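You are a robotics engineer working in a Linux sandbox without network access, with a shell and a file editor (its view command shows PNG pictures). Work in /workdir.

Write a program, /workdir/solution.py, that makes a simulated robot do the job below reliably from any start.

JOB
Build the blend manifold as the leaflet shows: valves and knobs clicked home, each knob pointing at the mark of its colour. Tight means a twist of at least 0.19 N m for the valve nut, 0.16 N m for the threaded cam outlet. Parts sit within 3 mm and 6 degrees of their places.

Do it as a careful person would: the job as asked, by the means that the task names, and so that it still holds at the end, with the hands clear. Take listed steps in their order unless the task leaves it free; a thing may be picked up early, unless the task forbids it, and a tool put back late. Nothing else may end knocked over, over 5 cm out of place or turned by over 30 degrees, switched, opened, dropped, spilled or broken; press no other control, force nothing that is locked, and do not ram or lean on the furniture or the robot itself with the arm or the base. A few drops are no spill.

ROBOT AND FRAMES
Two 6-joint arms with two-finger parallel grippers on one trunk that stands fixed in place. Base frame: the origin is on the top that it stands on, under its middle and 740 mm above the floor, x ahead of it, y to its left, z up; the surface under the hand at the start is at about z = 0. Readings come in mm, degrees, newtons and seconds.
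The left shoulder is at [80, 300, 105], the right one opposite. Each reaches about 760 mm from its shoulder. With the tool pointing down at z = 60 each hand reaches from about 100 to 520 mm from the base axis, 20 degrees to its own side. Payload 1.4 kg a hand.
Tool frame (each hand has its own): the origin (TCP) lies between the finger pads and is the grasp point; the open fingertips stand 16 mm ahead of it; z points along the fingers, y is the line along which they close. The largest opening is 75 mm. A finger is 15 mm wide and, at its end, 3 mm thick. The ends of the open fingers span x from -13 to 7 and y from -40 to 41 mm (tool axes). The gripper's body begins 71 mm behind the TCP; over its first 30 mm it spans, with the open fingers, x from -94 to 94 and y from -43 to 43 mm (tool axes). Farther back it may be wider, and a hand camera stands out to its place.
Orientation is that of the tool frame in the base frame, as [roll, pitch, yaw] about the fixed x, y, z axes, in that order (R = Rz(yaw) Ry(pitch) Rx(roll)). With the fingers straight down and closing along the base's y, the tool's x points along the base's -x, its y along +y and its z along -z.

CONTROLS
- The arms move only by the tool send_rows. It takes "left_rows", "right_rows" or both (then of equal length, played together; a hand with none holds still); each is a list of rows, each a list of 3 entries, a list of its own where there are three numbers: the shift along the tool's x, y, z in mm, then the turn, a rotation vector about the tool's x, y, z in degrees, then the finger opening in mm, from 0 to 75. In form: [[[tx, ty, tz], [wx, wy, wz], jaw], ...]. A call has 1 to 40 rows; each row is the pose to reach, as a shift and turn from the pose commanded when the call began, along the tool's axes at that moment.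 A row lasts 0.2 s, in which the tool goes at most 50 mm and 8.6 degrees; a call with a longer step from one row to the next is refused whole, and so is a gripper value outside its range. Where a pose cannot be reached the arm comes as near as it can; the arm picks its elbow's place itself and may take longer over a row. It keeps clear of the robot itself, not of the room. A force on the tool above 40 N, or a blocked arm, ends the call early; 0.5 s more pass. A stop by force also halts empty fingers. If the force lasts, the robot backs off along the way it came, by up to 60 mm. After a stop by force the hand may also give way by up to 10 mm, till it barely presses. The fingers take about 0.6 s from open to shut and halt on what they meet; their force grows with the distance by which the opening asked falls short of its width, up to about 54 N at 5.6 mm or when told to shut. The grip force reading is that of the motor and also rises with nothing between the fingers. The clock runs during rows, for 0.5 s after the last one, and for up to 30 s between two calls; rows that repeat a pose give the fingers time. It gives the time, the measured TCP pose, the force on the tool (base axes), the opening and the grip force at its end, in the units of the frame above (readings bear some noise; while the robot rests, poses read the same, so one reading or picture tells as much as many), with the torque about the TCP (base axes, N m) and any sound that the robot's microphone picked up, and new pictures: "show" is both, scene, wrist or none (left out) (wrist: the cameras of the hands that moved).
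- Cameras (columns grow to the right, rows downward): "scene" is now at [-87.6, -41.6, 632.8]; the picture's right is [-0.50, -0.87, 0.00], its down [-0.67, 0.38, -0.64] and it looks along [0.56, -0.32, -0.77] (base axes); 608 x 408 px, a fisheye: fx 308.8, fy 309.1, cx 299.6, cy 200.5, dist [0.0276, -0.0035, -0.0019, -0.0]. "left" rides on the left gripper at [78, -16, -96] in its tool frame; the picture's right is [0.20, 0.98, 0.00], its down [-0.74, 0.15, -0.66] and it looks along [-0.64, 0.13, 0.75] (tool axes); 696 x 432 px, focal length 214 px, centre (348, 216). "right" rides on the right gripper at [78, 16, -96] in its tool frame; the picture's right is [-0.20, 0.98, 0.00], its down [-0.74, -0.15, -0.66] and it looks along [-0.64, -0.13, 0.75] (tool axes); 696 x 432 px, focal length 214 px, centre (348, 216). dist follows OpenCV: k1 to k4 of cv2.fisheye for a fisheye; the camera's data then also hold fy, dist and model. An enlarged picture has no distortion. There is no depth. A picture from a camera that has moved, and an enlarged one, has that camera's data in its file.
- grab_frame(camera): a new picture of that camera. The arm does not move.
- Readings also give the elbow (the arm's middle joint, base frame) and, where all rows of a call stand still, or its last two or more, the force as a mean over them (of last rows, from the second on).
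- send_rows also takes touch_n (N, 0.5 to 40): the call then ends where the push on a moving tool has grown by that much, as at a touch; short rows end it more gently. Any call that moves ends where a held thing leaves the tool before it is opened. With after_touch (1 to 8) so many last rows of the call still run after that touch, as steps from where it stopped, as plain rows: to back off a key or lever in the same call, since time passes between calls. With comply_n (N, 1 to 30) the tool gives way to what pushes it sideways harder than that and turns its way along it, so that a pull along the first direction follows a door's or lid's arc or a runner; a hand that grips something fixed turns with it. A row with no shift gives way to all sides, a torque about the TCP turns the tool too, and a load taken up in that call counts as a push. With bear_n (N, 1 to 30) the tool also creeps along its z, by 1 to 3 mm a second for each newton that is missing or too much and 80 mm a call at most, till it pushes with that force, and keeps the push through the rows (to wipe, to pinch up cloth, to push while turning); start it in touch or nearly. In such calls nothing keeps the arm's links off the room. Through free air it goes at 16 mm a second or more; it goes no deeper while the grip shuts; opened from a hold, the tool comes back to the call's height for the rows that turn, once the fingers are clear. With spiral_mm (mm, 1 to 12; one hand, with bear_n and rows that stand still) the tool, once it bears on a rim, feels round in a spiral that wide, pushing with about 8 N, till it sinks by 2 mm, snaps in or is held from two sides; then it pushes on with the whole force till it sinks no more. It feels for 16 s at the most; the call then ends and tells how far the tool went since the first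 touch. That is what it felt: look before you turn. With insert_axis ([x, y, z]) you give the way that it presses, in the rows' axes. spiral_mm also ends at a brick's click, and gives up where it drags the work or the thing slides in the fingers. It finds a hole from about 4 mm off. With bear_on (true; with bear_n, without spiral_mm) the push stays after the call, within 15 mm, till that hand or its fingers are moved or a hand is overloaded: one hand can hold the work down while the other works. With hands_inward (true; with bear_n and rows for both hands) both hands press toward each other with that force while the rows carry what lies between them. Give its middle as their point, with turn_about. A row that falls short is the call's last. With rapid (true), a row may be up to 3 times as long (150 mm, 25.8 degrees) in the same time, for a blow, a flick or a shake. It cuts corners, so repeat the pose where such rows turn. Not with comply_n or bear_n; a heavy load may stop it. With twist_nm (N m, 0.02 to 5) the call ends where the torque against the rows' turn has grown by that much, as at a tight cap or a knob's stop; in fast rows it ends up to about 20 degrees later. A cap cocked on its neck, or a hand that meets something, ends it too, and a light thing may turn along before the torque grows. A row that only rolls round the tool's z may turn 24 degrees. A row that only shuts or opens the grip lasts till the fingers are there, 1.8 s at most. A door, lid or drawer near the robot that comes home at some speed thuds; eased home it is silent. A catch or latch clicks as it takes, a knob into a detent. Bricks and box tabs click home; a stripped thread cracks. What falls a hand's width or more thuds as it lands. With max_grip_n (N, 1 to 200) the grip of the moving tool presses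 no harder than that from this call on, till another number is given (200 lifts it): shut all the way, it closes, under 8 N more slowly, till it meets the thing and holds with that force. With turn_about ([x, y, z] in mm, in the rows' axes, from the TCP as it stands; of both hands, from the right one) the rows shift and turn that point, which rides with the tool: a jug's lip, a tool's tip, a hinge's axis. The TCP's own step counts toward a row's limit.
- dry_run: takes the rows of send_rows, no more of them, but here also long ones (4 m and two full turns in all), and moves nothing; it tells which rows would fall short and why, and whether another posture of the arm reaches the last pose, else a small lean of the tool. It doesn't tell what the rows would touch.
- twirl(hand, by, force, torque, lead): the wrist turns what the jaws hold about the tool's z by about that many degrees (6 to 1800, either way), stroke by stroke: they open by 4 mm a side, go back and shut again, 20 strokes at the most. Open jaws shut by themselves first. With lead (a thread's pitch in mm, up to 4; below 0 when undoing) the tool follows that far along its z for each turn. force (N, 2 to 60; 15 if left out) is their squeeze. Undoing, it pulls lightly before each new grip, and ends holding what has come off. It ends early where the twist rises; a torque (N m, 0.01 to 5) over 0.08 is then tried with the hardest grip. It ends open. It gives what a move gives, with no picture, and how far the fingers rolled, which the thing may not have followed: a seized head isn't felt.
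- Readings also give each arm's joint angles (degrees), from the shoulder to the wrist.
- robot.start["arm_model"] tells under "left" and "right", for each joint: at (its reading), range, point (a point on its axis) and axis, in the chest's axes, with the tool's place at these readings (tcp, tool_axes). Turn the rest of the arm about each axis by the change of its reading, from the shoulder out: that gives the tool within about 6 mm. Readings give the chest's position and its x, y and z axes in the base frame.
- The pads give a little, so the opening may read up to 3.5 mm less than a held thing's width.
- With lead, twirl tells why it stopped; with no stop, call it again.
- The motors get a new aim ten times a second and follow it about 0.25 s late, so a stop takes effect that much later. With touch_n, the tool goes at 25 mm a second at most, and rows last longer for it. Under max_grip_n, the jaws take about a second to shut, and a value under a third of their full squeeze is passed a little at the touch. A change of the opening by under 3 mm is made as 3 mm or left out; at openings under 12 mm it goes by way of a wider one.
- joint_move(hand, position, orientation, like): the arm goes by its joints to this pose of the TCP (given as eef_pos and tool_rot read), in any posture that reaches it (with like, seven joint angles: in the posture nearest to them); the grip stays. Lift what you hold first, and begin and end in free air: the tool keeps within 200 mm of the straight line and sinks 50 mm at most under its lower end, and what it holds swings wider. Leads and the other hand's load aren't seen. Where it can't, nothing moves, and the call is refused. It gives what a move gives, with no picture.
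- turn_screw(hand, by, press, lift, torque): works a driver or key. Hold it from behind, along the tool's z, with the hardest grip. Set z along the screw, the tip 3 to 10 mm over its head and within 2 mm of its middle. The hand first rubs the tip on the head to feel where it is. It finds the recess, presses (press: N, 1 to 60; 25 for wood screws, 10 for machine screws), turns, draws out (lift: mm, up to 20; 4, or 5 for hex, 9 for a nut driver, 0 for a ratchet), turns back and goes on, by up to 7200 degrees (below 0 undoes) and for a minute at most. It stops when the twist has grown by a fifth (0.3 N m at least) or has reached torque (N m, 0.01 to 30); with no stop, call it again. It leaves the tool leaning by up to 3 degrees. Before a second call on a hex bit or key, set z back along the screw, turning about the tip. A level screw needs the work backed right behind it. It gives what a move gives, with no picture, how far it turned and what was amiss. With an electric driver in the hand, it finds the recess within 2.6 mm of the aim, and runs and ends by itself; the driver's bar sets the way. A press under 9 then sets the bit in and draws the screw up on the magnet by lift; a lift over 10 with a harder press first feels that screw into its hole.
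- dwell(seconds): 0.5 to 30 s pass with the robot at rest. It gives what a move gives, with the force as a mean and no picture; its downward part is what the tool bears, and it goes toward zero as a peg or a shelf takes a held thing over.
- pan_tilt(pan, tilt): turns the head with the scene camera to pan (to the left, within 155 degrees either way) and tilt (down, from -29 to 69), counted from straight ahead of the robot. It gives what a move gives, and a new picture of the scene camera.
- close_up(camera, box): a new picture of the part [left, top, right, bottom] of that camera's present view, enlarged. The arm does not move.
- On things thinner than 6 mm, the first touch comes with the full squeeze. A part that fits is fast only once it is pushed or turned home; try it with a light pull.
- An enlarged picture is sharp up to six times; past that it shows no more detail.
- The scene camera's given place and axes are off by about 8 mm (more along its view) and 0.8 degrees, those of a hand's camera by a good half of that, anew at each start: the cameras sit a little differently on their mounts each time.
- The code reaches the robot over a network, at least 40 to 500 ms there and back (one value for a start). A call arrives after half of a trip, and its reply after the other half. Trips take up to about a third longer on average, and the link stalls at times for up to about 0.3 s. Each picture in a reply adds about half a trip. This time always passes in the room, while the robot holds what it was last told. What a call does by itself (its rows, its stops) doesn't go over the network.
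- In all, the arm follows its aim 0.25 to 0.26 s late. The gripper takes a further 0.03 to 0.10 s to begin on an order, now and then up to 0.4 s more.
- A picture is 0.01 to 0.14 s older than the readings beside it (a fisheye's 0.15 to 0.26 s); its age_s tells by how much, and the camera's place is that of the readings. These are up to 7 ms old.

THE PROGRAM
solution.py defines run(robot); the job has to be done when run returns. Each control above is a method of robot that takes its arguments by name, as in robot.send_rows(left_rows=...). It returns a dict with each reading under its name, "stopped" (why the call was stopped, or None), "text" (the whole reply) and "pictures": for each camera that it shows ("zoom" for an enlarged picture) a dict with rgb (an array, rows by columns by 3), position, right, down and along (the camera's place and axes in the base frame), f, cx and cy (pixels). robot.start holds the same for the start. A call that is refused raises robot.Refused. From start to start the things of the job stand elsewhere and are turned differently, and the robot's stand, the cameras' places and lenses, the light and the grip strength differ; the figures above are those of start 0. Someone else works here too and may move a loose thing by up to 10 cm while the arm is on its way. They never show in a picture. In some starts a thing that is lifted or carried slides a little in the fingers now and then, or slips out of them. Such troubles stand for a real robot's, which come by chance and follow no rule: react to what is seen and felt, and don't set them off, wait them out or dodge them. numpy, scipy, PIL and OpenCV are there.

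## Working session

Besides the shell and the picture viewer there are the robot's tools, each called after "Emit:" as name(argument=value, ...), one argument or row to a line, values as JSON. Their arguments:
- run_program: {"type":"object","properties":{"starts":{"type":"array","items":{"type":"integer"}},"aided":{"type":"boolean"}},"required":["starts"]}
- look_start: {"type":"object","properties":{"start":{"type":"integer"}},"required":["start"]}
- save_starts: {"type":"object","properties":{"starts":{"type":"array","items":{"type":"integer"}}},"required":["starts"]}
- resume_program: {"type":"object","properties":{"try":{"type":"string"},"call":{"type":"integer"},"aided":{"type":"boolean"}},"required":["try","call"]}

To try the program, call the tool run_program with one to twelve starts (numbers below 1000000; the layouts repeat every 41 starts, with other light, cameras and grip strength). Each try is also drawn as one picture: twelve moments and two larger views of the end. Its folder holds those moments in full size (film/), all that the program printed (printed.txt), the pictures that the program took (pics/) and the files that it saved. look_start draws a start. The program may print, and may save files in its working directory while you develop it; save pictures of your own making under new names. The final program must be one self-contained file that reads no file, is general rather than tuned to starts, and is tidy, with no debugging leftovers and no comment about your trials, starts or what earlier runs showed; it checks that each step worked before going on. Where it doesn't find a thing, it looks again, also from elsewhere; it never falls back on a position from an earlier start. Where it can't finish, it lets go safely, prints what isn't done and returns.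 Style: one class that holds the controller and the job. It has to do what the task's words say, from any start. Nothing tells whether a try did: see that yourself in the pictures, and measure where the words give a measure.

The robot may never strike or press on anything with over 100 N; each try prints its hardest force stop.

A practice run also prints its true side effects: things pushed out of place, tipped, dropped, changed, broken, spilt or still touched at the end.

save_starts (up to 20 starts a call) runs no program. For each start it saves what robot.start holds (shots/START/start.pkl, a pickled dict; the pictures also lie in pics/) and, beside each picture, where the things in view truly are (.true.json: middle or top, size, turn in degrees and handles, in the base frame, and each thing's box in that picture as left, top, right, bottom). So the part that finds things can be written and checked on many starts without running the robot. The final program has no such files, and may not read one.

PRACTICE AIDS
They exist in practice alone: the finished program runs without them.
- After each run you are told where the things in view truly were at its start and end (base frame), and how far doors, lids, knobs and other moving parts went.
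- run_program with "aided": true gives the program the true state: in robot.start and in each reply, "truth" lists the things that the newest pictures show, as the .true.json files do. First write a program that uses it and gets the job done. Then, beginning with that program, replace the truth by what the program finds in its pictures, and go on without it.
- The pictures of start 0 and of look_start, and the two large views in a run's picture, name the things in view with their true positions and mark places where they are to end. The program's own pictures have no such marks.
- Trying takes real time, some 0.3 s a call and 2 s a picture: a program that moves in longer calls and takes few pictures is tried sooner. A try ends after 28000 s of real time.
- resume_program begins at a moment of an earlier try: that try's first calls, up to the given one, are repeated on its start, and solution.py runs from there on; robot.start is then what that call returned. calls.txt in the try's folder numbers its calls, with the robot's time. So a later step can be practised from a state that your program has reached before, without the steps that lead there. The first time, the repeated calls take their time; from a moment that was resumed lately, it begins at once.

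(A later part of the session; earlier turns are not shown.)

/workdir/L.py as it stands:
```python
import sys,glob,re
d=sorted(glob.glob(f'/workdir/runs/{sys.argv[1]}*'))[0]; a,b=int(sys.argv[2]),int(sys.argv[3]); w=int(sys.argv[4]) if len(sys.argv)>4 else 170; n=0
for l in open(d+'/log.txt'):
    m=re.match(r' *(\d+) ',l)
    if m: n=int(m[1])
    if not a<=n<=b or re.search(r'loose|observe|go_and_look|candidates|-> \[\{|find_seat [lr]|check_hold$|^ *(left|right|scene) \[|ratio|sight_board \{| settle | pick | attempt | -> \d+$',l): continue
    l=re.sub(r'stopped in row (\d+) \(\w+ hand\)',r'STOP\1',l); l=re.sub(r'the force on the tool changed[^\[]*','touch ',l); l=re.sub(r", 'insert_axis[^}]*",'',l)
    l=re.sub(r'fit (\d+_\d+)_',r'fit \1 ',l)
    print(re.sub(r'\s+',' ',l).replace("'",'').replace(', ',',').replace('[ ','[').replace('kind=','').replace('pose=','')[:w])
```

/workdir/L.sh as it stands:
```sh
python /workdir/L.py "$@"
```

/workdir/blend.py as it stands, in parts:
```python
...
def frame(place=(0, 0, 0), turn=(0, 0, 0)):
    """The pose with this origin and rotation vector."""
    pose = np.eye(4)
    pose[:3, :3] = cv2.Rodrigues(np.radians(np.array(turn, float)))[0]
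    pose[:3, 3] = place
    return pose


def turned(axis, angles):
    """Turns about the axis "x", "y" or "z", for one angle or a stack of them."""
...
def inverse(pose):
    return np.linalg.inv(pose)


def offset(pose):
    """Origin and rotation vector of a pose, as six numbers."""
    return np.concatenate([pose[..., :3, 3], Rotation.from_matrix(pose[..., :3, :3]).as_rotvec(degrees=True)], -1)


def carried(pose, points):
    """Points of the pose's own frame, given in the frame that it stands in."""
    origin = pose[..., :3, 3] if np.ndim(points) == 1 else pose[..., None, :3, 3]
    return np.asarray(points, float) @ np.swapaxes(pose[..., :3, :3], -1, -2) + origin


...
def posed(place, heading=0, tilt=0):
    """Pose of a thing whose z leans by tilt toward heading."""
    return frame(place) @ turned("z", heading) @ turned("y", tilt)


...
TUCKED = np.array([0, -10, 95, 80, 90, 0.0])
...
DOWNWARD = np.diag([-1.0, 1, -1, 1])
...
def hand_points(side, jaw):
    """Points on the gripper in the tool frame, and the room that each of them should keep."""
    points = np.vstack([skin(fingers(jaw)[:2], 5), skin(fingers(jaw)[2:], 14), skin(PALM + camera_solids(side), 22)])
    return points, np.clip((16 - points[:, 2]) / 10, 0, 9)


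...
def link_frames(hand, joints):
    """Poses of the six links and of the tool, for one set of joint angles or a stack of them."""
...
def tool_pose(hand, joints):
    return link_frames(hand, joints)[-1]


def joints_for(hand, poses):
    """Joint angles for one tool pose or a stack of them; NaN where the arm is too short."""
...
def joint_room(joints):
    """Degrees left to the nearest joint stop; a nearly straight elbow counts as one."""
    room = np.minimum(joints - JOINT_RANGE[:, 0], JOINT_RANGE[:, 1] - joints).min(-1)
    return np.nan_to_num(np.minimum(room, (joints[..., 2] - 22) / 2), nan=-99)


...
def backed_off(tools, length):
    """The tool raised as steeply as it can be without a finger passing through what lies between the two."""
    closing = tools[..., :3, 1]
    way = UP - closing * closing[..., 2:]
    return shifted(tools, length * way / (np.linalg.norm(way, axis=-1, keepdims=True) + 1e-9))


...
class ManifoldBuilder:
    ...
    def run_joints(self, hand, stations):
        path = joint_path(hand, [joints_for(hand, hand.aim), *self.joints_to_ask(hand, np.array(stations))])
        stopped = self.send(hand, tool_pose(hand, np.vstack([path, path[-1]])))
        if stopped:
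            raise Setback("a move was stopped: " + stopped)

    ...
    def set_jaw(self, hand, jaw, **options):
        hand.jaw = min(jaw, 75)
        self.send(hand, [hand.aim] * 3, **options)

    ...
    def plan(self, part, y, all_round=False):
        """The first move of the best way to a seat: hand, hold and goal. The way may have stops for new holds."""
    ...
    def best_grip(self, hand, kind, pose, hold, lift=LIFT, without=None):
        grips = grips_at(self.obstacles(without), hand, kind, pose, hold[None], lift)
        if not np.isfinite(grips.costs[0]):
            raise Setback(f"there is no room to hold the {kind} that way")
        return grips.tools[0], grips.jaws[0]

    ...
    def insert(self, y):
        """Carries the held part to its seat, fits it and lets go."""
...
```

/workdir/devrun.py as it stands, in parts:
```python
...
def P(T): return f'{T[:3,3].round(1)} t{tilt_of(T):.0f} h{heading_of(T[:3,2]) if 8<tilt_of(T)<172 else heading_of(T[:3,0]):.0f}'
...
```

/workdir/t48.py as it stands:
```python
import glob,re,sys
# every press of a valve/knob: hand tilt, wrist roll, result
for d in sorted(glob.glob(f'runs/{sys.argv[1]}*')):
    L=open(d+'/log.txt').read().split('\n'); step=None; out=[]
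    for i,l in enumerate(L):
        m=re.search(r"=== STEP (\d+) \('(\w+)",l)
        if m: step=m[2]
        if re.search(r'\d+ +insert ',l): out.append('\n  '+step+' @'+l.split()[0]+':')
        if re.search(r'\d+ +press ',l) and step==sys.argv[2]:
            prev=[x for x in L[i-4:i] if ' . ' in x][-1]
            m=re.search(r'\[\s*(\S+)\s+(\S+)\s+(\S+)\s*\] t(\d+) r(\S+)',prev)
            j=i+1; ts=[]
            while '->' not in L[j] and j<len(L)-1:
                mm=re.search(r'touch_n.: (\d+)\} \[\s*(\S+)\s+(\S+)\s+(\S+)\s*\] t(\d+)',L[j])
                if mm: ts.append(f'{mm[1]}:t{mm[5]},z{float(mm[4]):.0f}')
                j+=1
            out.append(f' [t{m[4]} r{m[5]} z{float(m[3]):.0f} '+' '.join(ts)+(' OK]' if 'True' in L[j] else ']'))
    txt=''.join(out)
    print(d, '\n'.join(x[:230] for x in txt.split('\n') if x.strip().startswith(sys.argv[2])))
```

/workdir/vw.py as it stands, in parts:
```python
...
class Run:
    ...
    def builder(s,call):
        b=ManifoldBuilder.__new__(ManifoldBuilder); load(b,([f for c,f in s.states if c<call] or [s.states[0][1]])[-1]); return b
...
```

```bash
cd /workdir && sh L.sh 041_start10 619 634 170; for k in blue yellow green; do python t48.py 041 $k | cut -c1-150; done
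```

```text
 619 fit 0619_172 blue examine s0.98 n 127 [0.4 112.4 90.1] t0 h-179 d [0.4 -0.1 0.1] [-0.1 -0.2 0.6] 
 619 fit 0619_173 blue examine s0.98 n 128 [0.4 112.4 90.1] t0 h-179 d [0.4 -0.1 -5.9] [-0.2 -0.3 -9.2] 
 619 -> {blue [300.1 9.2 90.1] t0 h-180} 
 619 === STEP 10 (yellow,37.5) t 1201.8 real 1427 
 619 bring yellow 37.50 None 
 619 plan {yellow [190. -271.1 9.3] t0 h143} 37.50 
 619 -> {hand=right hold=[-0.5 -0. 12.5] t160 h-0 stage=None cost=4.24} 
 619 inspect {yellow [190. -271.1 9.3] t0 h143} right 
 620 . r 12 [253. -313.7 53.6] t28 r8 F [-1.3,0.4,1.5] Tz -0.01 w 49.9 
 622 fit 0622_174 yellow match_part s0.92 n 118 [189.1 -273.8 10. ] t0 h146 d [0.1 0.2 0.5] [-0. 0. -4.1] 
 622 fit 0622_175 yellow match_part s0.50 n 66 [190.1 -274.1 16.6] t85 h12 d [0.3 -0.1 0.6] [3.2 -5.3 4.5] 
 622 fit 0622_176 yellow match_part s0.75 n 95 [189.3 -273.8 8.9] t180 h145 d [0.2 0.1 -0.6] [-0. 0.1 4.5] 
 622 -> {yellow [189.1 -273.8 10. ] t0 h146} 
 622 plan {yellow [189.1 -273.8 10. ] t0 h146} 37.50 
 622 -> {hand=right hold=[-1. -0. 12.8] t150 h-0 stage=None cost=5.41} 
 623 . r 25 [185.4 -269.7 57.5] t30 r-49 F [-0.2,-0.6,0.0] Tz -0.03 w 49.9 
 625 . r 3 [185.4 -269.4 53.1] t30 r-48 F [0.5,0.5,0.2] Tz -0.02 w 49.9 [right hand out of reach,approached as far as the arm can: row 1 (row 1: the arm would mee] 
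 626 . r 2 [185.4 -269.4 53.1] t30 r-48 F [-0.2,0.9,-0.2] Tz -0.03 w 49.9 [right hand out of reach,approached as far as the arm can: row 1 (row 1: the arm would mee] 
 627 . r 2 [185.4 -269.4 53.1] t30 r-48 F [-0.2,1.0,-0.1] Tz -0.04 w 49.9 [right hand out of reach,approached as far as the arm can: row 1 (row 1: the arm would mee] 
 628 . r 2 [185.4 -269.4 53.1] t30 r-48 F [0.3,1.1,0.3] Tz -0.02 w 49.9 [right hand out of reach,approached as far as the arm can: row 1 (row 1: the arm would mee] 
 629 . r 2 [185.2 -269.9 52.9] t30 r-48 F [0.8,1.1,-0.7] Tz -0.02 w 49.9 [right hand out of reach,approached as far as the arm can: row 1 (row 1: the arm would mee] 
 629 SETBACK the hand does not get to its place 
 629 Setback: the hand does not get to its place. 
 629 recover 
 630 . r 3 [185.2 -269.9 52.9] t30 r-48 F [0.1,1.6,0.5] Tz -0.05 w 49.9 
 631 . r 5 [187.2 -268. 88.3] t30 r-49 F [0.0,-0.9,-0.8] Tz 0.01 w 49.9 
 631 examine yellow 37.50 
 632 . r 8 [239.7 -61.4 145.8] t27 r-43 F [0.5,-1.9,-0.4] Tz 0.0 w 49.9 
 633 fit 0633_178 man find_seat s0.81 n 138 [298.6 -101.8 -0.2] t0 h-0 d [-0.2 1.4 -0.2] [0.1 0.1 0.2] 
 634 bring yellow 37.50 None 
runs/041_start1   blue @885: [t32 r49 z102 18:t33,z103 30:t34,z100 OK]
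runs/041_start10   blue @605: [t19 r22 z104 18:t20,z102 OK]
runs/041_start11   blue @898: [t20 r31 z104 18:t20,z102 OK]
runs/041_start15   blue @635: [t9 r-7 z102 18:t10,z101 OK]
runs/041_start24   blue @892: [t10 r-2 z102 18:t10,z100 OK]
runs/041_start4   blue @877: [t11 r17 z104 18:t11,z102 OK]
runs/041_start5   blue @868: [t10 r29 z105 18:t10,z104 OK]
runs/041_start6   blue @825: [t9 r34 z104 18:t10,z103 OK]
runs/041_start8   blue @667: [t30 r12 z104 18:t30,z103 30:t30,z101 OK]
runs/041_start9   blue @864: [t20 r39 z105 18:t21,z104 OK]
runs/041_start1   yellow @932: [t9 r9 z104 18:t10,z103 OK]
runs/041_start10 
runs/041_start11   yellow @943: [t10 r16 z103 18:t10,z102 OK]
runs/041_start15   yellow @681: [t20 r-18 z102 18:t20,z102 OK]
runs/041_start24   yellow @941: [t20 r-14 z102 18:t20,z101 OK]
runs/041_start4   yellow @904: [t9 r36 z101 18:t10,z100 OK]
runs/041_start5   yellow @898: [t9 r32 z104 18:t10,z103 OK]
runs/041_start6   yellow @851: [t9 r36 z102 18:t9,z101 OK]
runs/041_start8   yellow @695: [t20 r45 z101 18:t19,z100 OK]
runs/041_start9   yellow @890: [t12 r-107 z100 18:t12,z98 OK]
runs/041_start1   green @957: [t10 r-3 z103 18:t10,z102 OK]
runs/041_start10 
runs/041_start11   green @998: [t30 r-31 z102 18:t30,z101 OK]
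runs/041_start15   green @753: [t21 r-28 z103 18:t21,z102 OK]
runs/041_start24   green @990: [t20 r-25 z103 18:t21,z101 OK]
runs/041_start4   green @930: [t12 r-110 z103 18:t11,z101 OK]
runs/041_start5   green @922: [t10 r18 z104 18:t10,z102 OK]
runs/041_start6   green @875: [t10 r7 z105 18:t10,z104 OK]
runs/041_start8   green @720: [t9 r-0 z103 18:t10,z102 OK]
runs/041_start9   green @939: [t9 r17 z103 18:t9,z102 OK]
```

```bash
cd /workdir && ls runs/041_start10 | head -30; grep -h "would mee" runs/*/calls.txt | head -3 | cut -c1-400; grep -c "would mee" runs/*/log.txt | grep -v ":0"; sh L.sh 041_start10 656 663 200;  sh L.sh 041_start10 692 699 200; sh L.sh 041_start10 726 733 200
```

```text
calls.txt
film
film.png
fits
log.txt
pics
printed.txt
solution.py
state_0_92.pkl
state_10_619.pkl
state_1_115.pkl
state_2_141.pkl
state_3_168.pkl
state_4_220.pkl
state_5_264.pkl
state_6_309.pkl
state_7_404.pkl
state_8_503.pkl
state_9_594.pkl
runs/039_start7/log.txt:2
runs/041_start10/log.txt:20
 656 . r 15 [186.1 -270.1 56.5] t30 r-49 F [0.6,2.1,0.5] Tz -0.05 w 49.9 
 658 . r 3 [185.9 -270.5 55.4] t30 r-49 F [0.7,2.1,0.2] Tz -0.07 w 49.9 [right hand out of reach,approached as far as the arm can: row 1 (row 1: the arm would mee] 
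 659 . r 3 [185.9 -270.5 55.4] t30 r-49 F [-1.0,0.9,0.8] Tz -0.04 w 49.9 [right hand out of reach,approached as far as the arm can: row 1 (row 1: the arm would mee] 
 660 . r 3 [185.9 -270.5 55.4] t30 r-49 F [0.7,0.8,0.5] Tz -0.01 w 49.9 [right hand out of reach,approached as far as the arm can: row 1 (row 1: the arm would mee] 
 661 . r 3 [185.9 -270.5 55.4] t30 r-49 F [0.7,1.7,0.8] Tz -0.02 w 49.9 [right hand out of reach,approached as far as the arm can: row 1 (row 1: the arm would mee] 
 662 . r 3 [185.9 -270.5 55.4] t30 r-49 F [0.7,1.1,-0.2] Tz -0.03 w 49.9 [right hand out of reach,approached as far as the arm can: row 1 (row 1: the arm would mee] 
 662 SETBACK the hand does not get to its place 
 662 Setback: the hand does not get to its place. 
 662 recover 
 663 . r 3 [185.9 -270.5 55.4] t30 r-49 F [0.7,1.4,0.7] Tz -0.03 w 49.9 
 692 . r 14 [186.3 -269.3 55.5] t30 r-49 F [0.9,0.7,0.8] Tz 0.01 w 49.9 
 694 . r 3 [185.9 -270.1 54.5] t30 r-49 F [0.6,2.0,0.6] Tz -0.04 w 49.9 [right hand out of reach,approached as far as the arm can: row 1 (row 1: the arm would mee] 
 695 . r 3 [185.9 -269.9 52.9] t30 r-49 F [-0.1,1.4,1.6] Tz -0.01 w 49.9 [right hand out of reach,approached as far as the arm can: row 1 (row 1: the arm would mee] 
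 696 . r 2 [185.8 -270. 52.8] t30 r-49 F [-0.5,0.0,0.6] Tz -0.02 w 49.9 [right hand out of reach,approached as far as the arm can: row 1 (row 1: the arm would mee] 
 697 . r 2 [185.8 -270. 52.8] t30 r-49 F [0.0,-1.2,0.0] Tz -0.01 w 49.9 [right hand out of reach,approached as far as the arm can: row 1 (row 1: the arm would mee] 
 698 . r 2 [185.8 -270. 52.8] t30 r-49 F [0.1,-0.2,-0.1] Tz -0.04 w 49.9 [right hand out of reach,approached as far as the arm can: row 1 (row 1: the arm would mee] 
 698 SETBACK the hand does not get to its place 
 698 Setback: the hand does not get to its place. 
 698 recover 
 699 . r 3 [185.8 -270. 52.8] t30 r-49 F [0.4,-1.2,0.5] Tz -0.02 w 49.9 
 726 . r 16 [185.4 -269.3 57.3] t30 r-49 F [-1.6,0.4,1.1] Tz -0.04 w 49.9 
 728 . r 3 [185.6 -268.6 54.5] t30 r-49 F [0.4,0.3,1.3] Tz -0.03 w 49.9 [right hand out of reach,approached as far as the arm can: row 1 (row 1: the arm would mee] 
 729 . r 3 [186.3 -270. 53.6] t30 r-49 F [-1.0,0.5,0.3] Tz -0.02 w 49.9 [right hand out of reach,approached as far as the arm can: row 1 (row 1: the arm would mee] 
 730 . r 2 [186.3 -270. 53.6] t30 r-49 F [-0.9,0.5,0.3] Tz -0.01 w 49.9 [right hand out of reach,approached as far as the arm can: row 1 (row 1: the arm would mee] 
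 731 . r 2 [186.3 -270. 53.6] t30 r-49 F [-0.8,0.2,0.6] Tz -0.03 w 49.9 [right hand out of reach,approached as far as the arm can: row 1 (row 1: the arm would mee] 
 732 . r 2 [186.3 -270. 53.6] t30 r-49 F [-0.6,0.3,0.1] Tz 0.0 w 49.9 [right hand out of reach,approached as far as the arm can: row 1 (row 1: the arm would mee] 
 732 SETBACK the hand does not get to its place 
 732 Setback: the hand does not get to its place. 
 732 recover 
 733 . r 3 [186.3 -270. 53.6] t30 r-49 F [0.1,0.6,0.0] Tz -0.01 w 49.9 
```

```bash
cd /workdir && cat vw.py t45.py t22.py | head -120; ls runs/041_start6/fits | grep -E "^092[5-9]|^089[5-7]"
```

```text
"""rebuild the views of an earlier run offline"""
import json,re,glob,pickle
from devrun import *
class Run:
    def __init__(s,name):
        s.d=sorted(glob.glob(f'/workdir/runs/{name}*'))[0]; C=[l.split() for l in open(s.d+'/calls.txt') if l[0].isdigit()]
        key=lambda f:int(f.split('/')[-1].split('_')[0])
        s.pics=dict(zip([int(c[0]) for c in C if c[3]=='close_up'],sorted(glob.glob(s.d+'/pics/*_zoom.png'),key=key)))
        s.pics.update(zip([int(c[0]) for c in C if c[3]=='grab_frame'],[f for f in sorted(glob.glob(s.d+'/pics/*_[lr]*t.png'),key=key) if key(f)>0]))
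        s.log=open(s.d+'/log.txt').read().split('\n'); s.states=sorted((int(f.split('_')[-1][:-4]),f) for f in glob.glob(s.d+'/state_*.pkl'))
        s.moves=[(int(m[1]),m[2],float(m[3])) for l in s.log if (m:=re.match(r' *(\d+) +\. ([lr]) .* w ([\d.]+)',l))]
    def builder(s,call):
        b=ManifoldBuilder.__new__(ManifoldBuilder); load(b,([f for c,f in s.states if c<call] or [s.states[0][1]])[-1]); return b
    def view(s,call,b=None):
        b=b or s.builder(call); f=s.pics[call]; pic=json.load(open(f[:-3]+'json')); pic['rgb']=cv2.imread(f)[:,:,::-1].copy()
        _,h,w=[m for m in s.moves if m[0]<call][-1]; hand=b.hands[h=='r']; cam=b.head if pic['position'][2]>600 else hand
        for o in b.hands: b.reading[o.name+'_joint angles']=np.insert(PARKED,2,0)
        if cam is hand:
            q=joints_for(Record(side=hand.side,base=hand.root),given_camera(pic)@inverse(hand.mount)); b.reading[hand.name+'_joint angles']=np.insert(q,2,0); b.reading[hand.name+'_width']=w
        b.call=lambda *a,**k:{'pictures':{cam.name:pic}}
        v=b.look(cam); del b.call
        return b,hand,v
    def fits(s,who,kind=None):
        for l in s.log:
            m=re.match(r' *(\d+) +fit \d+_\d+_(\w+) (\w+) s([\d.]+) n \d+ \[(.*?)\] t(\d+) h(-?\d+)',l)
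            if m and m[3]==who and (kind is None or m[2] in kind):
                yield Record(call=int(m[1]),kind=m[2],support=float(m[4]),place=np.array(m[5].split(),float),tilt=int(m[6]),heading=int(m[7]))
from t22 import *
from vw import Run
def state(run,call):
    r=Run(run); b=r.builder(call); b.setbacks=0; b.kind=None; ov=r.view(min(r.pics),b)[2]; ov.source=given_camera(__import__('json').load(open(r.pics[min(r.pics)][:-3]+'json'))); b.find_leaflet(ov); return b
if __name__=='__main__':
  b=state('040_start15',320)
  for p in list(b.loose):
    t0=time.time(); q=copy.copy(p); b.loose=[o for o in b.loose if o is not p]; print(P(p.pose),route(b,q,[y for k,y in STEPS if k==p.kind][-1]),round(time.time()-t0)); b.loose.append(p)
  b=state('040_start9',330); b.loose=[p for p in b.loose if p.kind!='valve']; print(route(b,Record(kind='valve',pose=posed((526.9,-95.2,11.5),66,111)),-37.5))
  b=state('040_start4',330); b.loose=[p for p in b.loose if p.kind!='ball' and p.pose[2,3]<40]; print(route(b,Record(kind='ball',pose=posed((543.5,132.2,8.2))),-37.5))
  b=state('040_start1',380); b.loose=[p for p in b.loose if p.kind!='valve']; print(route(b,Record(kind='valve',pose=posed((510,-79,12),180,111)),-37.5))
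import os; os.environ["OPENBLAS_NUM_THREADS"]="1"
import sys,time,pickle,glob,copy
from t13 import truth
from devrun import *
S=pickle.load(open(glob.glob('runs/040_start2/state_0_*.pkl')[0],'rb'))
K={'check ball':'ball','metering valve':'valve','valve nut':'nut','threaded cam outlet':'outlet','blue knob':'blue','yellow knob':'yellow','green knob':'green'}
def fake(n):
    b=ManifoldBuilder.__new__(ManifoldBuilder); vars(b).update(S); b.loose=[]; b.seated=[]; b.board=None; b.random=np.random.default_rng(n); b.kind=None
    for t in truth(n):
        c=t['centre']
        if t['name']=='leaflet': b.leaflet=posed((*c[:2],0),t['yaw']+90)@frame((-96.5,0,0)); b.manifold=b.leaflet@frame((-185,0,0))
        elif 'board' in t['name']: b.board=posed((*c[:2],0),t['yaw']+90)
        elif t['name'] in K:
            k=K[t['name']]; b.loose.append(Record(kind=k,pose=posed(c,t['yaw']-90 if k in COLOURS else t['yaw'],0 if k=='ball' else t['tilt']),seen=1))
    b.table=prism('wood',carried(b.manifold,[(x,y,0) for x in(-420,400) for y in(-750,750)])[:,:2],(0,))
    return b
def route(b,p,y):
    s=f'{p.kind[:3]}{tilt_of(p.pose):.0f}:'
    for i in range(5):
        try: m=b.plan(p,y)
        except Setback: return s+'NOSEAT'
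        if m is None: return s+'NONE'+str(p.pose[:2,3].round())
        lean=np.degrees(np.arctan2(-m.hold[0,2],-m.hold[2,2]))
        s+=f'{m.hand.name[0].upper()}{lean:.0f}'+(f'({m.cost:.0f})' if i==0 else '')
        if m.stage is None: break
        p.pose=m.stage; s+=f'>{tilt_of(p.pose):.0f}>'
    return s
if __name__=='__main__':
  for n in map(int,sys.argv[1:]):
    b=fake(n); o=[]; t0=time.time()
    for kind,y in STEPS:
        c=[p for p in b.loose if p.kind==kind]
        if c:
            p=min(c,key=b.awkwardness); s=route(b,p,y)
            b.loose=[q for q in b.loose if q is not p]
            if s.count('>')>(2 if kind in FLANGES else 0) or 'NO' in s: o.append(s)
        part=Record(kind=kind,pose=b.seat(y,HEIGHTS[kind].home)); b.seated.append(part)
    print(n,f'{time.time()-t0:.0f}s',*filter(None,o),flush=True)
0895_228_nut.jpg
0895_229_outlet.jpg
0897_230_outlet.jpg
0925_233_nut.jpg
0925_234_outlet.jpg
0927_235_outlet.jpg
```

```bash
cd /workdir && sed -n '625,626p' runs/041_start10/calls.txt | cut -c1-500; grep -n "would mee" runs/039_start7/log.txt | cut -c1-200; python - <<'E'
import cv2,numpy as np
a=cv2.imread('runs/041_start6/fits/0925_234_outlet.jpg'); b=cv2.imread('runs/041_start6/fits/0927_235_outlet.jpg'); c=cv2.imread('runs/041_start1/fits/0202_74_valve.jpg')
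import glob; print(sorted(glob.glob('runs/041_start1/fits/02*'))); d=cv2.imread(sorted(glob.glob('runs/041_start1/fits/02*valve*'))[-1])
cv2.imwrite('m1.png',np.vstack([np.hstack([a,b]),np.hstack([c,d])]))
E
```

```text
625 1213.9 s send_rows
626 1214.8 s send_rows
994: 507          . r 9 {'touch_n': 7} [ 146.4 -337.2   32.4] t30 r18 F [-0.5, -0.4, 0.9] Tz -0.01 w 60.1  ['right hand out of reach, approached as far as the arm can: row 6 (row 6: the arm would mee'
1082: 557          . r 5  [ 147.3 -355.7   54.1] t25 r24 F [-0.8, -0.3, 0.0] Tz 0.0 w 50.1  ['right hand out of reach, approached as far as the arm can: row 3 (row 3: the arm would mee']
['runs/041_start1/fits/0200_73_valve.jpg', 'runs/041_start1/fits/0202_74_valve.jpg', 'runs/041_start1/fits/0203_75_man.jpg', 'runs/041_start1/fits/0264_76_valve.jpg', 'runs/041_start1/fits/0265_77_man.jpg']
```

View /workdir/m1.png

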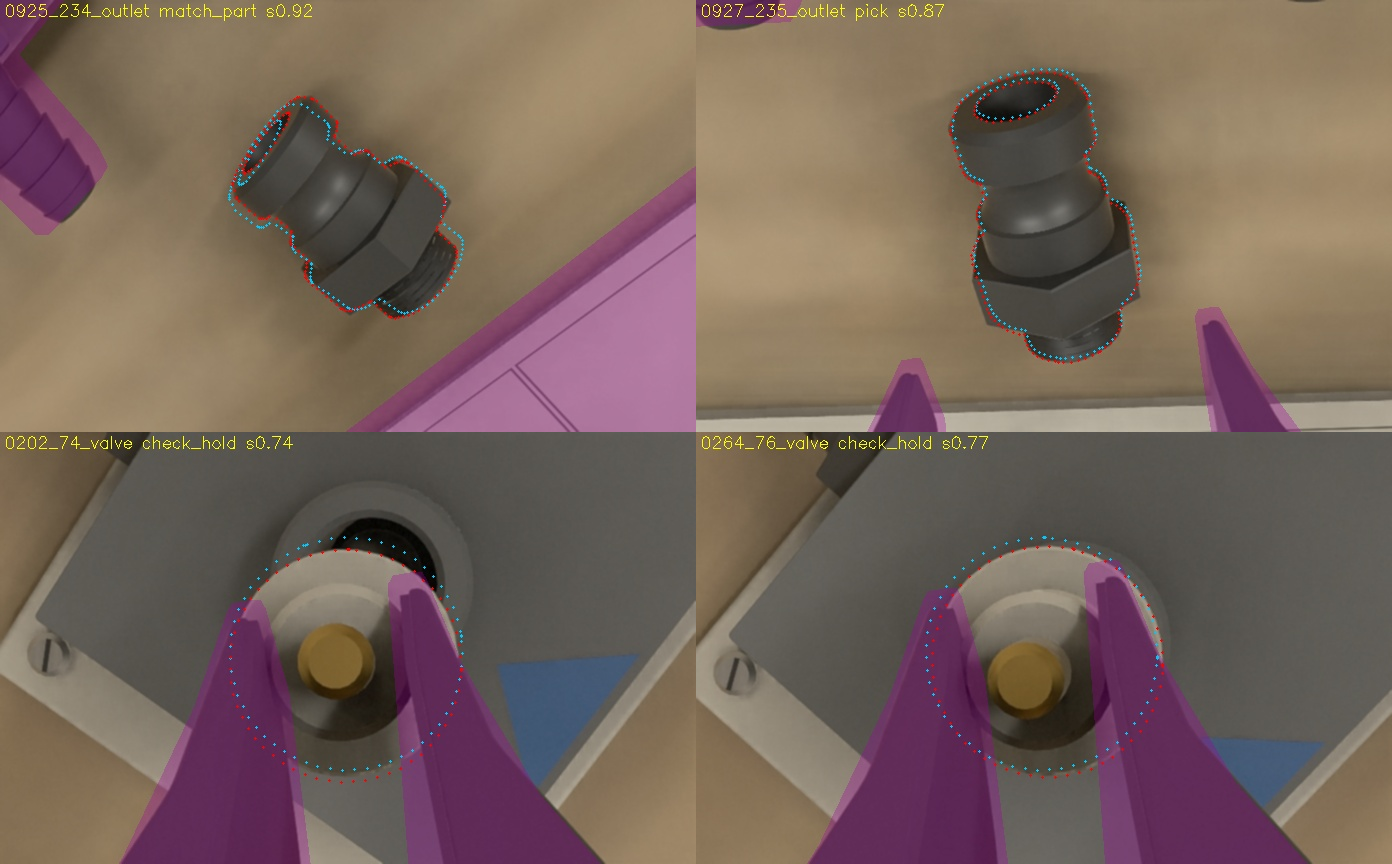

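```bash
cd /workdir && cat p2.py p3.py
```

```text
# ---------------------------------------------------------------- pictures

def log_colours(rgb):
    """Brightness, warmth and greenness of each pixel, on a log scale."""
    red, green, blue = cv2.split(np.log(rgb + 4))
    return np.dstack([(red + green + blue) / 3, red - blue, green - (red + blue) / 2])


def wood_colour(rgb):
    """The table's colour in a picture; all other colours are judged against it."""
    pixels = log_colours(cv2.blur(rgb.astype(np.float32), (3, 3)))[::3, ::3].reshape(-1, 3)
    light, warm, green = pixels.T
    pixels = pixels[(warm > 0.28) & (warm < 0.9) & (green > 0) & (green < 0.16) & (light > 3.8)]
    if len(pixels) < 800:
        return None
    return np.median(pixels[pixels[:, 1] > np.percentile(pixels[:, 1], 85) - 0.12], 0)


def above(value, level, width):
    return np.clip(0.5 + (value - level) / width, 0, 1)


def colour_maps(rgb, wood, blur):
    """How much each pixel looks like each material, from 0 to 1; brightness counts against the wood within blur pixels."""
    light, warm, green = cv2.split(log_colours(rgb) - wood.astype(np.float32))
    is_wood = ((abs(warm) < 0.1) & (abs(green) < 0.06)).astype(np.float32)
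    height, width = light.shape
    total, weight = (cv2.resize(cv2.GaussianBlur(cv2.resize(m, (width // 8, height // 8), interpolation=cv2.INTER_AREA),
                                                 (0, 0), blur / 8), (width, height)) for m in (light * is_wood, is_wood))
    light = light - total / (weight + 0.08)
    lit = above(light, -1.5, 0.4)
    plain = above(-abs(green + 0.04), -0.14, 0.1)
    black = above(-light - 1.5 * warm, 0.85, 0.4) * above(-light, 0.2, 0.2)
    return {
        "wood": above(-abs(warm), -0.17, 0.12) * plain * above(light, -0.9, 0.3),
        "white": above(-abs(warm + 0.36), -0.17, 0.12) * plain * above(light - 1.5 * np.maximum(-0.4 - warm, 0), -0.15, 0.3),
        "black": np.maximum(black * above(warm, -0.5, 0.12) * plain, above(-light, 1.15, 0.3)),
        "glossy black": above(-abs(warm + 0.36), -0.2, 0.12) * plain * above(-light, 0.05, 0.3) + above(-light, 0.65, 0.3) * plain,
        "hole": above(-light, 1.0, 0.8),
        "grey": above(-warm, 0.3, 0.4) * above(light, -0.95, 0.4) * above(-light, -0.15, 0.4) * above(warm, -0.9, 0.2),
        "brass": above(warm + 2 * green, 0.35, 0.4) * above(warm, 0.1, 0.2) * lit,
        "blue": above(-warm, 0.9, 0.4) * above(-green, -0.15, 0.1) * lit,
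        "yellow": above(warm + 2 * green, 0.9, 0.8) * above(green, 0.12, 0.1) * lit,
        "green": above(green, 0.17, 0.25) * above(-warm, 0.1, 0.2) * lit,
    }


def make_view(picture, camera, wood):
    """A picture with its camera's pose and its colour maps."""
    rgb = cv2.GaussianBlur(picture["rgb"].astype(np.float32), (0, 0), 0.8)
    return Record(rgb=rgb, maps=colour_maps(rgb, wood, 40 * picture["f"] / max(camera[2, 3], 150)), camera=camera, f=picture["f"],
                  middle=np.array([picture["cx"], picture["cy"]]) - 0.5)


def seen_from(view, pose):
    """The same view with all places counted in the frame of this pose."""
    return Record(**{**vars(view), "camera": inverse(pose) @ view.camera})


def given_camera(picture):
    pose = frame(picture["position"])
    pose[:3, :3] = Rotation.from_matrix(np.c_[picture["right"], picture["down"], picture["along"]]).as_matrix()
    return pose


def pixels_of(view, points):
    """Where points given in the camera's frame show in the picture."""
    return view.middle + view.f * points[..., :2] / np.maximum(points[..., 2:], 4)


def project(view, points):
    return pixels_of(view, carried(inverse(view.camera), points))


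def on_plane(view, pixels, height):
    """The points at this height that show at these pixels."""
    flat = (np.asarray(pixels, float) - view.middle) / view.f
    rays = np.concatenate([flat, np.ones(flat.shape[:-1] + (1,))], -1) @ view.camera[:3, :3].T
    eye = view.camera[:3, 3]
    return eye + rays * ((height - eye[2]) / np.minimum(rays[..., 2:], -1e-3))


def visible(pixels, hidden):
    height, width = hidden.shape
    inside = (pixels > 2).all(-1) & (pixels < (width - 3, height - 3)).all(-1)
    index = np.clip(pixels, 0, (width - 1, height - 1)).astype(int)
    return inside & ~hidden[index[..., 1], index[..., 0]]


def fill_hull(image, pixels, value):
    corners = cv2.convexHull((np.clip(pixels, -2e4, 2e4) * 16).astype(np.int32))
    cv2.fillConvexPoly(image, corners, value, cv2.LINE_8, 4)


def silhouette(view, solids, pose, margin):
    """The pixels of these solids, grown by a margin in mm."""
    mask, into_camera = np.zeros(view.rgb.shape[:2], np.uint8), inverse(view.camera) @ pose
    for solid in solids:
        points = carried(into_camera, solid.points)
        if points[:, 2].min() < 5:
            ahead, behind = points[points[:, 2] >= 5], points[points[:, 2] < 5]
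            share = (ahead[:, None, 2:] - 5) / (ahead[:, None, 2:] - behind[None, :, 2:])
            points = np.vstack([ahead, (ahead[:, None] + share * (behind[None] - ahead[:, None])).reshape(-1, 3)])
        if len(points):
            fill_hull(mask, pixels_of(view, (points[:, None] + circle(margin, 0, count=6)).reshape(-1, 3)), 1)
    return mask > 0


def facing_prints(view, model, pose):
    """The prints that the camera sees; a hole only counts where it is seen from well above."""
    eye, prints = carried(inverse(pose), view.camera[:3, 3]), []
    for patch in model.prints:
        middle = patch.points.mean(0)
        steepness = (eye - middle)[2] / distance(eye, middle) * (-1 if middle[2] < 0 else 1)
        if steepness > (0.7 if patch.colour == "hole" else 0.2):
            prints.append(patch)
    return prints


def outline(view, model, pose, with_solids=True):
    """Points on the model's visible edges: place, outward direction in the picture, and colour."""
    into_camera = inverse(view.camera) @ pose
    solids, prints = model.solids if with_solids else [], facing_prints(view, model, pose)
    found, hulls = [], []
    for item in solids + prints:
        pixels = pixels_of(view, carried(into_camera, item.points))
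        order = cv2.convexHull(pixels.astype(np.float32), returnPoints=False)[:, 0]
        order = np.r_[order, order[0]]
        steps = np.diff(pixels[order], axis=0)
        normals = np.c_[steps[:, 1], -steps[:, 0]] / (np.linalg.norm(steps, axis=1, keepdims=True) + 1e-9)
        run = np.r_[0, np.cumsum(np.linalg.norm(np.diff(item.points[order], axis=0), axis=1))]
        stations = (np.arange(count := int(np.clip(run[-1] / 1.5, 30, 120))) + 0.5) * run[-1] / count
        points = np.stack([np.interp(stations, run, item.points[order, axis]) for axis in range(3)], 1)
        found.append((points, normals[np.searchsorted(run, stations) - 1], item.colour))
        hulls.append((normals, (normals * pixels[order[:-1]]).sum(1)))
    edges = []
    for number, (points, normals, colour) in enumerate(found):
        keep = np.ones(len(points), bool)
        if number < len(solids):
            beyond = pixels_of(view, carried(into_camera, points)) + 1.5 * normals
            for other, (sides, levels) in enumerate(hulls[:len(solids)]):
                if other != number:
                    keep &= (beyond @ sides.T - levels).max(1) > 0
        edges.append((points[keep], normals[keep], np.full(keep.sum(), colour, "U8")))
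    if not edges:
        return np.zeros((0, 3)), np.zeros((0, 2)), np.zeros(0, "U8")
    return tuple(np.concatenate(column) for column in zip(*edges))


def find_edges(view, hidden, pixels, normals, colours, reach, sharp):
    """How far along each normal the picture's edge lies, and whether there is one."""
    steps = np.arange(-reach - 2, reach + 2.01, 0.5)
    grid = (pixels[:, None] + steps[:, None] * normals[:, None]).astype(np.float32)
    match = np.zeros(grid.shape[:2], np.float32)
    for colour in set(colours) - {"any"}:
        rows = colours == colour
        match[rows] = cv2.remap(view.maps[colour], grid[rows], None, cv2.INTER_LINEAR)
    strength = match[:, :-6] - match[:, 6:]
    if sharp:
        rgb = cv2.remap(view.rgb, grid, None, cv2.INTER_CUBIC)
        contrast = np.linalg.norm(rgb[:, :-6] - rgb[:, 6:], axis=2) / (0.45 * np.linalg.norm(rgb, axis=2).mean(1, keepdims=True) + 10)
        plausible = (colours == "any") | (match[:, :len(steps) // 2].max(1) > 0.35)
        strength = contrast * plausible[:, None]
    steps = steps[3:-3]
    best = np.clip(np.argmax(strength * np.exp(-0.4 * (steps / reach) ** 2), 1), 1, len(steps) - 2)
    before, peak, after = (strength[np.arange(len(best)), best + k] for k in (-1, 0, 1))
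    shift = steps[best] + 0.25 * np.clip((before - after) / np.minimum(before - 2 * peak + after, -1e-6), -2, 2)
    return shift, (peak > 0.22) & visible(pixels + shift[:, None] * normals, hidden)


def fit_edges(view, hidden, model, pose, spread, reach=3, with_solids=True, pivot=None):
    """Fits a model's pose to the edges that lie within reach of its outline.

    The spread is the doubt about the first pose, as shifts and turns about the pivot along the base axes.
    The result's support is the share of the visible outline that lies on edges.
    """
    pivot = pose[:3, 3] if pivot is None else pivot
    prior, total = np.diag(1 / np.array(spread, float) ** 2), np.zeros(6)
    for width in [w for w in (8, 6, 4, 3, 1.5, 0.8, 0.5, 0.5) if w <= reach]:
        points, normals, colours = outline(view, model, pose, with_solids)
        world = carried(pose, points)
        local = carried(inverse(view.camera), world)
        shown = (local[:, 2] > 15) & visible(pixels_of(view, local), hidden)
        if shown.sum() < 12:
            return Record(pose=pose, support=0.0, hits=0, information=np.zeros((6, 6)))
        world, local, normals, colours = world[shown], local[shown], normals[shown], colours[shown]
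        scale = view.f / local[:, 2]
        window = max(2.0, round(width * np.median(scale)))
        shifts, good = find_edges(view, hidden, pixels_of(view, local), normals, colours, window, width < 1)
        across = np.c_[normals, -(normals * local[:, :2]).sum(1) / local[:, 2]] @ view.camera[:3, :3].T
        rows = np.c_[across, np.radians(np.cross(world - pivot - total[:3], across))][good]
        gaps, widths = (shifts / scale)[good], np.maximum(width / 3, 0.45 / scale)[good]
        step = np.zeros(6)
        for _ in range(5):
            weights = 0.25 / widths ** 2 / (1 + ((gaps - rows @ step) / widths) ** 2) ** 1.5
            information = rows.T @ (rows * weights[:, None])
            step = np.linalg.solve(information + prior, rows.T @ (gaps * weights) - prior @ total)
        about = frame(pivot + total[:3])
        pose = nudged(about, step) @ inverse(about) @ pose
        total += step
    hits = int((abs(gaps - rows @ step) < np.maximum(2 * widths, 0.55)).sum())
    return Record(pose=pose, support=hits / shown.sum(), hits=hits, information=information)


def slide_match(view, hidden, model, poses, grain, reach):
    """Slides the model, in each of these poses, over the picture and gives the best place.

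    All poses share one place; grain is the step and reach the range, in mm. The gain is the area that
    looks as it should, less the area that does not.
    """
    place = poses[0][:3, 3]
    sight = carried(inverse(view.camera), place)
    axis = np.cross(UP, sight) + 1e-9
    turn = frame(turn=axis / np.linalg.norm(axis) * np.degrees(np.arctan2(np.linalg.norm(axis), sight[2])))
    local = Record(camera=view.camera @ turn, f=np.linalg.norm(sight) / grain, middle=np.zeros(2))
    half = int(min(abs(project(local, carried(np.array(poses), model.points))).max() + 3, 150))
    slack = int(reach / grain)
    local.middle += half
    columns, rows = np.meshgrid(*[np.arange(-half - slack, half + slack + 1)] * 2)
    grid = pixels_of(view, carried(turn, np.dstack([columns, rows, np.full(rows.shape, local.f)]))).astype(np.float32)
    shown = cv2.remap((~hidden).astype(np.float32), grid, None, cv2.INTER_NEAREST)
    colours = sorted({item.colour for item in model.solids + model.prints} - {"any"})
    gains = [(cv2.remap(view.maps[colour], grid, None, cv2.INTER_LINEAR) - 0.45) * shown for colour in colours]
    best = Record(gain=-np.inf)
    for pose in poses:
        labels = np.zeros((2 * half + 1,) * 2, np.uint8)
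        solids = sorted(model.solids, key=lambda solid: -distance(carried(pose, solid.points.mean(0)), view.camera[:3, 3]))
        for item in solids + facing_prints(view, model, pose):
            label = colours.index(item.colour) + 1 if item.colour in colours else 0
            fill_hull(labels, project(local, carried(pose, item.points)), label)
        scores = sum(cv2.matchTemplate(gain, (labels == number + 1).astype(np.float32), cv2.TM_CCORR)
                     for number, gain in enumerate(gains))
        row, column = np.unravel_index(np.argmax(scores), scores.shape)
        if scores[row, column] * grain ** 2 > best.gain:
            moved = on_plane(local, local.middle + (column - slack, row - slack), place[2])
            seen = shown[row:row + len(labels), column:column + len(labels)][labels > 0].sum()
            best = Record(gain=scores[row, column] * grain ** 2, pose=shifted(pose, moved - place),
                          likeness=0.45 + scores[row, column] / (seen + 1), seen=seen / (labels > 0).sum())
    return best


def largest_blob(view, mask, height):
    """The largest patch of a mask: its pixels, where it lies at this height, and its area in square mm."""
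    mask = cv2.morphologyEx(np.uint8(mask), cv2.MORPH_OPEN, np.ones((3, 3)))
    count, labels, stats, centres = cv2.connectedComponentsWithStats(mask)
    if count < 2:
        return None, None, 0
    places = on_plane(view, centres[1:], height)
    local = carried(inverse(view.camera), places)
    areas = stats[1:, 4] * (local[:, 2] / view.f) ** 2 * local[:, 2] / np.linalg.norm(local, axis=1)
    largest = np.argmax(areas)
    return labels == largest + 1, places[largest], areas[largest]


def find_grey(view, hidden, model, height):
    """Pose of the manifold or the board: the best match around the large grey patches."""
    grey = (view.maps["grey"] > 0.6) & (view.maps["white"] < 0.5) & ~hidden
    best = Record(gain=0, pose=None)
    for _ in range(3):
        blob, place, area = largest_blob(view, grey, height)
        if area < 2500:
            break
        grey &= ~blob
        match = slide_match(view, hidden, model, posed((*place[:2], 0), np.arange(0, 360, 5)), 3, 75)
        if match.likeness > 0.65 and match.gain > best.gain:
            best = match
    return best.pose


def resting_poses(kind, place, tilt):
    return posed(place, np.arange(0, 360, 15) if tilt % 180 or kind in COLOURS else [0], tilt)


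def at_rest(kind, pose):
    """The same pose without a round part's spin, and exactly level if it stands on an end."""
    tilt = 0 if kind == "ball" else tilt_of(pose)
    if 20 < tilt < 160:
        return pose if kind in COLOURS else posed(pose[:3, 3], heading_of(pose[:3, 2]), tilt)
    tilt = 0 if tilt < 90 else 180
    return posed(pose[:3, 3], heading_of(pose[:3, 0]) + tilt if kind in COLOURS else 0, tilt)


def match_part(view, hidden, kinds, pixel, level, closely):
    """The part, of one of these kinds, that best explains the picture near a pixel; None if none does.

    The level is the height of what it rests on. A close look also tries poses that only a fall leads to.
    """
    matches = []
    for kind in kinds:
        for rest in RESTS[kind] + (TUMBLED.get(kind, ()) if closely else ()):
            poses = resting_poses(kind, on_plane(view, pixel, level + rest[1]), rest[0])
            matches.append(slide_match(view, hidden, PARTS[kind], poses, 1.25, 16 if closely else 24))
            matches[-1].kind, matches[-1].is_usual = kind, rest in RESTS[kind]
    most, parts = max(match.gain for match in matches), []
    for match in matches:
        rival = max(other.gain for other in matches if other.kind == match.kind)
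        if match.gain >= max(0.75 * rival, 25) and match.likeness > 0.62 and match.seen > 0.4:
            model, free = PARTS[match.kind], level > 0 or 20 < tilt_of(match.pose) < 160
            spread = (4, 4, 5 if level > 0 else 1.2, *(2 * [8 if free else 0.5]), 12)
            fit = fit_edges(view, hidden, model, match.pose, spread)
            halo = silhouette(view, model.solids, fit.pose, 7) & ~silhouette(view, model.solids, fit.pose, 2) & ~hidden
            if fit.support > 0.45 and view.maps[model.solids[0].colour][halo].sum() <= 0.35 * halo.sum():
                parts.append(Record(kind=match.kind, pose=at_rest(match.kind, fit.pose), seen=match.seen,
                                    merit=fit.support + 0.5 * match.gain / most + 0.12 * match.is_usual))
    return max(parts, key=lambda part: part.merit, default=None)


def find_parts(view, hidden, level_at):
    """The loose parts in a picture; level_at gives the height of the top that shows at a pixel."""
    parts = []
    for colour, kinds in KINDS_OF_COLOUR.items():
        mask = view.maps[colour] > 0.55
        for _ in range(14):
            blob, place, area = largest_blob(view, mask & ~hidden, 12)
            if area < (70 if colour == "white" else 200):
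                break
            pixel = project(view, place)
            part = match_part(view, hidden, kinds, pixel, level_at(view, pixel), False) if area < 5000 else None
            if part is None:
                mask = mask & ~blob
            else:
                parts.append(part)
                hidden = hidden | silhouette(view, PARTS[part.kind].solids, part.pose, 1.5)
    return parts
```

```bash
cd /workdir && cat > t49.py <<'E'
from t22 import *
from vw import Run
r=Run('041_start10'); b=r.builder(625); b.setbacks=0; b.kind='yellow'
part=[p for p in b.loose if p.kind=='yellow'][0]; part.pose=posed((189.1,-273.8,10),146)
m=b.plan(part,37.5); hand=m.hand; tool,jaw=b.best_grip(hand,'yellow',part.pose,m.hold,without=part); print(P(tool),jaw)
for up in (35,28,20,10,0):
    T=backed_off(tool,up); q=joints_for(hand,T); F=link_frames(hand,q)
    pts=carried(F[-1],hand_points(hand.side,50)[0]); loc=carried(inverse(hand.base),pts); rad=np.hypot(*loc[:,:2].T); i=rad.argmin()
    up1=carried(inverse(F[1]),pts); d=np.hypot(up1[:,0],up1[:,1]); j=d.argmin()
    print(up,T[:3,3].round(),q.round(),'base: r',rad[i].round(),'z',loc[i,2].round(),'tool pt',hand_points(hand.side,50)[0][i].round(),'| upper arm',d[j].round(),up1[j].round(), 'wrist',carried(inverse(hand.base),F[4][:3,3]).round())
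E
python t49.py
```

```text
[ 186.7 -268.9   21.6] t150 h-64 50.0
35 [ 187. -269.   57.] [ 64. -15. 145.  70. 113. -49.] base: r 71.0 z -6.0 tool pt [ -7.  49. -52.] | upper arm 51.0 [ 46. -21. -33.] wrist [ 68. 136.  74.]
28 [ 187. -269.   50.] [ 64. -14. 146.  68. 113. -49.] base: r 71.0 z -13.0 tool pt [ -7.  49. -52.] | upper arm 50.0 [ 45. -21. -39.] wrist [ 68. 136.  67.]
20 [ 187. -269.   42.] [ 64. -13. 148.  65. 113. -49.] base: r 71.0 z -21.0 tool pt [ -7.  49. -52.] | upper arm 49.0 [ 44. -21. -46.] wrist [ 68. 136.  59.]
10 [ 187. -269.   32.] [ 64. -12. 149.  62. 113. -49.] base: r 71.0 z -31.0 tool pt [ -7.  49. -52.] | upper arm 48.0 [ 43. -21. -55.] wrist [ 68. 136.  49.]
0 [ 187. -269.   22.] [ 64. -10. 150.  59. 113. -48.] base: r 71.0 z -41.0 tool pt [ -7.  49. -52.] | upper arm 48.0 [ 43. -21. -63.] wrist [ 67. 136.  39.]
```

```bash
cd /workdir; cat stub_job.txt; cat ed.py; cat build.sh
```

```text
import os; os.environ["OPENBLAS_NUM_THREADS"]="1"
import sys; sys.path.insert(0,'/workdir')
from devrun import *
def run(robot): blend.ATTEMPTS=4; job(robot,13)
def sub(f,a,b):
    s=open(f).read(); assert s.count(a)==1,(f,a,s.count(a)); open(f,'w').write(s.replace(a,b))
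cd /workdir; cat p[0-9].py > blend.py
```

```bash
cd /workdir && cat > solution.py <<'E'
import os; os.environ["OPENBLAS_NUM_THREADS"]="1"
import sys; sys.path.insert(0,'/workdir')
from devrun import *
def run(robot):
    b=ManifoldBuilder(robot); hand=b.hands[1]; rng=np.random.default_rng(1); out=[]
    b.run_joints(hand,[np.r_[0,TUCKED[1:]]]); b.set_jaw(hand,50)
    q0=joints_for(hand,hand.aim)
    while len(out)<700:
        r,a,z=rng.uniform(70,220),rng.uniform(-60,80),rng.uniform(18,110)
        T=frame((60+r*np.cos(np.radians(a)),-300+r*np.sin(np.radians(a)),z))@turned('z',rng.uniform(0,360))@DOWNWARD@turned('y',rng.uniform(-50,36))@turned('x',rng.uniform(-12,12))
        q=joints_for(hand,T)
        if joint_room(q)<3: continue
        pts=carried(T,hand_points(1,50)[0]); rad=np.hypot(pts[:,0]-60,pts[:,1]+300).min()
        if not 35<rad<115: continue
        path=tool_pose(hand,np.linspace(q0,q,5)[1:]); rows=offset(inverse(hand.aim)@path)
        try: t=robot.dry_run(right_rows=[[x[:3].tolist(),x[3:].tolist(),50.] for x in rows])['text']
        except robot.Refused as e: t='REFUSED '+str(e)
        out.append((T,q,t))
    pickle.dump(out,open('dry.pkl','wb'))
    import collections,re
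    for t,n in collections.Counter(re.sub(r'[-\d.]+','#',o[2])[:260] for o in out).most_common(8): print(n,t)
E
```

```text
(no output)
```

Emit:
run_program(
  starts=[0],
)

```text
start 0: the program ran to its end; ended at 224 s after 702 calls; force stops 0; side effects: none; picture: runs/042_start0/film.png
truly, at the start (base frame, mm): check ball middle [476.0, 63.0, 8.0], turned -139.0 degrees; metering valve middle [304.0, 201.0, 14.0], turned 130.0 degrees; valve nut middle [337.0, -437.0, 9.0], turned 37.0 degrees; blue knob middle [281.0, -708.0, 10.0], turned 76.0 degrees; metering valve middle [411.0, 132.0, 14.0], turned -174.0 degrees; valve nut middle [423.0, -329.0, 9.0], turned 15.0 degrees; yellow knob middle [194.0, -427.0, 10.0], turned 56.0 degrees; metering valve middle [301.0, 74.0, 23.0], turned -61.0 degrees; valve nut middle [242.0, -505.0, 9.0], turned -99.0 degrees; green knob middle [340.0, -527.0, 10.0], turned 165.0 degrees; threaded cam outlet middle [391.0, 203.0, 14.0], turned 97.0 degrees; manifold parts board middle [253.0, 111.0, 9.0], turned -95.0 degrees; leaflet middle [581.0, -203.0, 133.0], turned -90.0 degrees
truly, at the end (base frame, mm): check ball middle [388.0, -2.0, 8.0], turned 64.0 degrees; check ball middle [476.0, 63.0, 8.0], turned -139.0 degrees; metering valve middle [304.0, 201.0, 14.0], turned 130.0 degrees; valve nut middle [337.0, -437.0, 9.0], turned 37.0 degrees; blue knob middle [281.0, -708.0, 10.0], turned 76.0 degrees; metering valve middle [411.0, 132.0, 14.0], turned -174.0 degrees; valve nut middle [423.0, -329.0, 9.0], turned 15.0 degrees; yellow knob middle [194.0, -427.0, 10.0], turned 56.0 degrees; metering valve middle [301.0, 74.0, 23.0], turned -61.0 degrees; valve nut middle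 [242.0, -505.0, 9.0], turned -99.0 degrees; green knob middle [340.0, -527.0, 10.0], turned 165.0 degrees; threaded cam outlet middle [391.0, 203.0, 14.0], turned 97.0 degrees; manifold parts board middle [253.0, 111.0, 9.0], turned -95.0 degrees; leaflet middle [581.0, -203.0, 133.0], turned -90.0 degrees
480 every row is in reach
144 right hand would fall short: row # (row #: the arm would meet the robot's body; short by # mm and # degrees; no clear posture reaches the last pose from here; it does with the tool turned by [#, #, #] degrees about the base axes)
60 right hand would fall short: row # (row #: the arm would meet the robot's body; short by # mm and # degrees; no clear posture reaches the last pose from here)
11 right hand would fall short: row # (row #: joint # at its end (# is at the shoulder); short by # mm and # degrees; another posture of the arm reaches the last pose)
3 right hand would fall short: row #, # (row #: the arm would meet the robot's body; short by # mm and # degrees; no clear posture reaches the last pose from here; it does with the tool turned by [#, #, #] degrees about the base axes)
1 right hand would fall short: row # (row #: the arm would meet the robot's body; short by # mm and # degrees; another posture of the arm reaches the last pose)
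1 right hand would fall short: row # (row #: joint # at its end (# is at the shoulder); short by # mm and # degrees; no clear posture reaches the last pose from here; it does with the tool turned by [#, #, #] degrees about the base axes)
```

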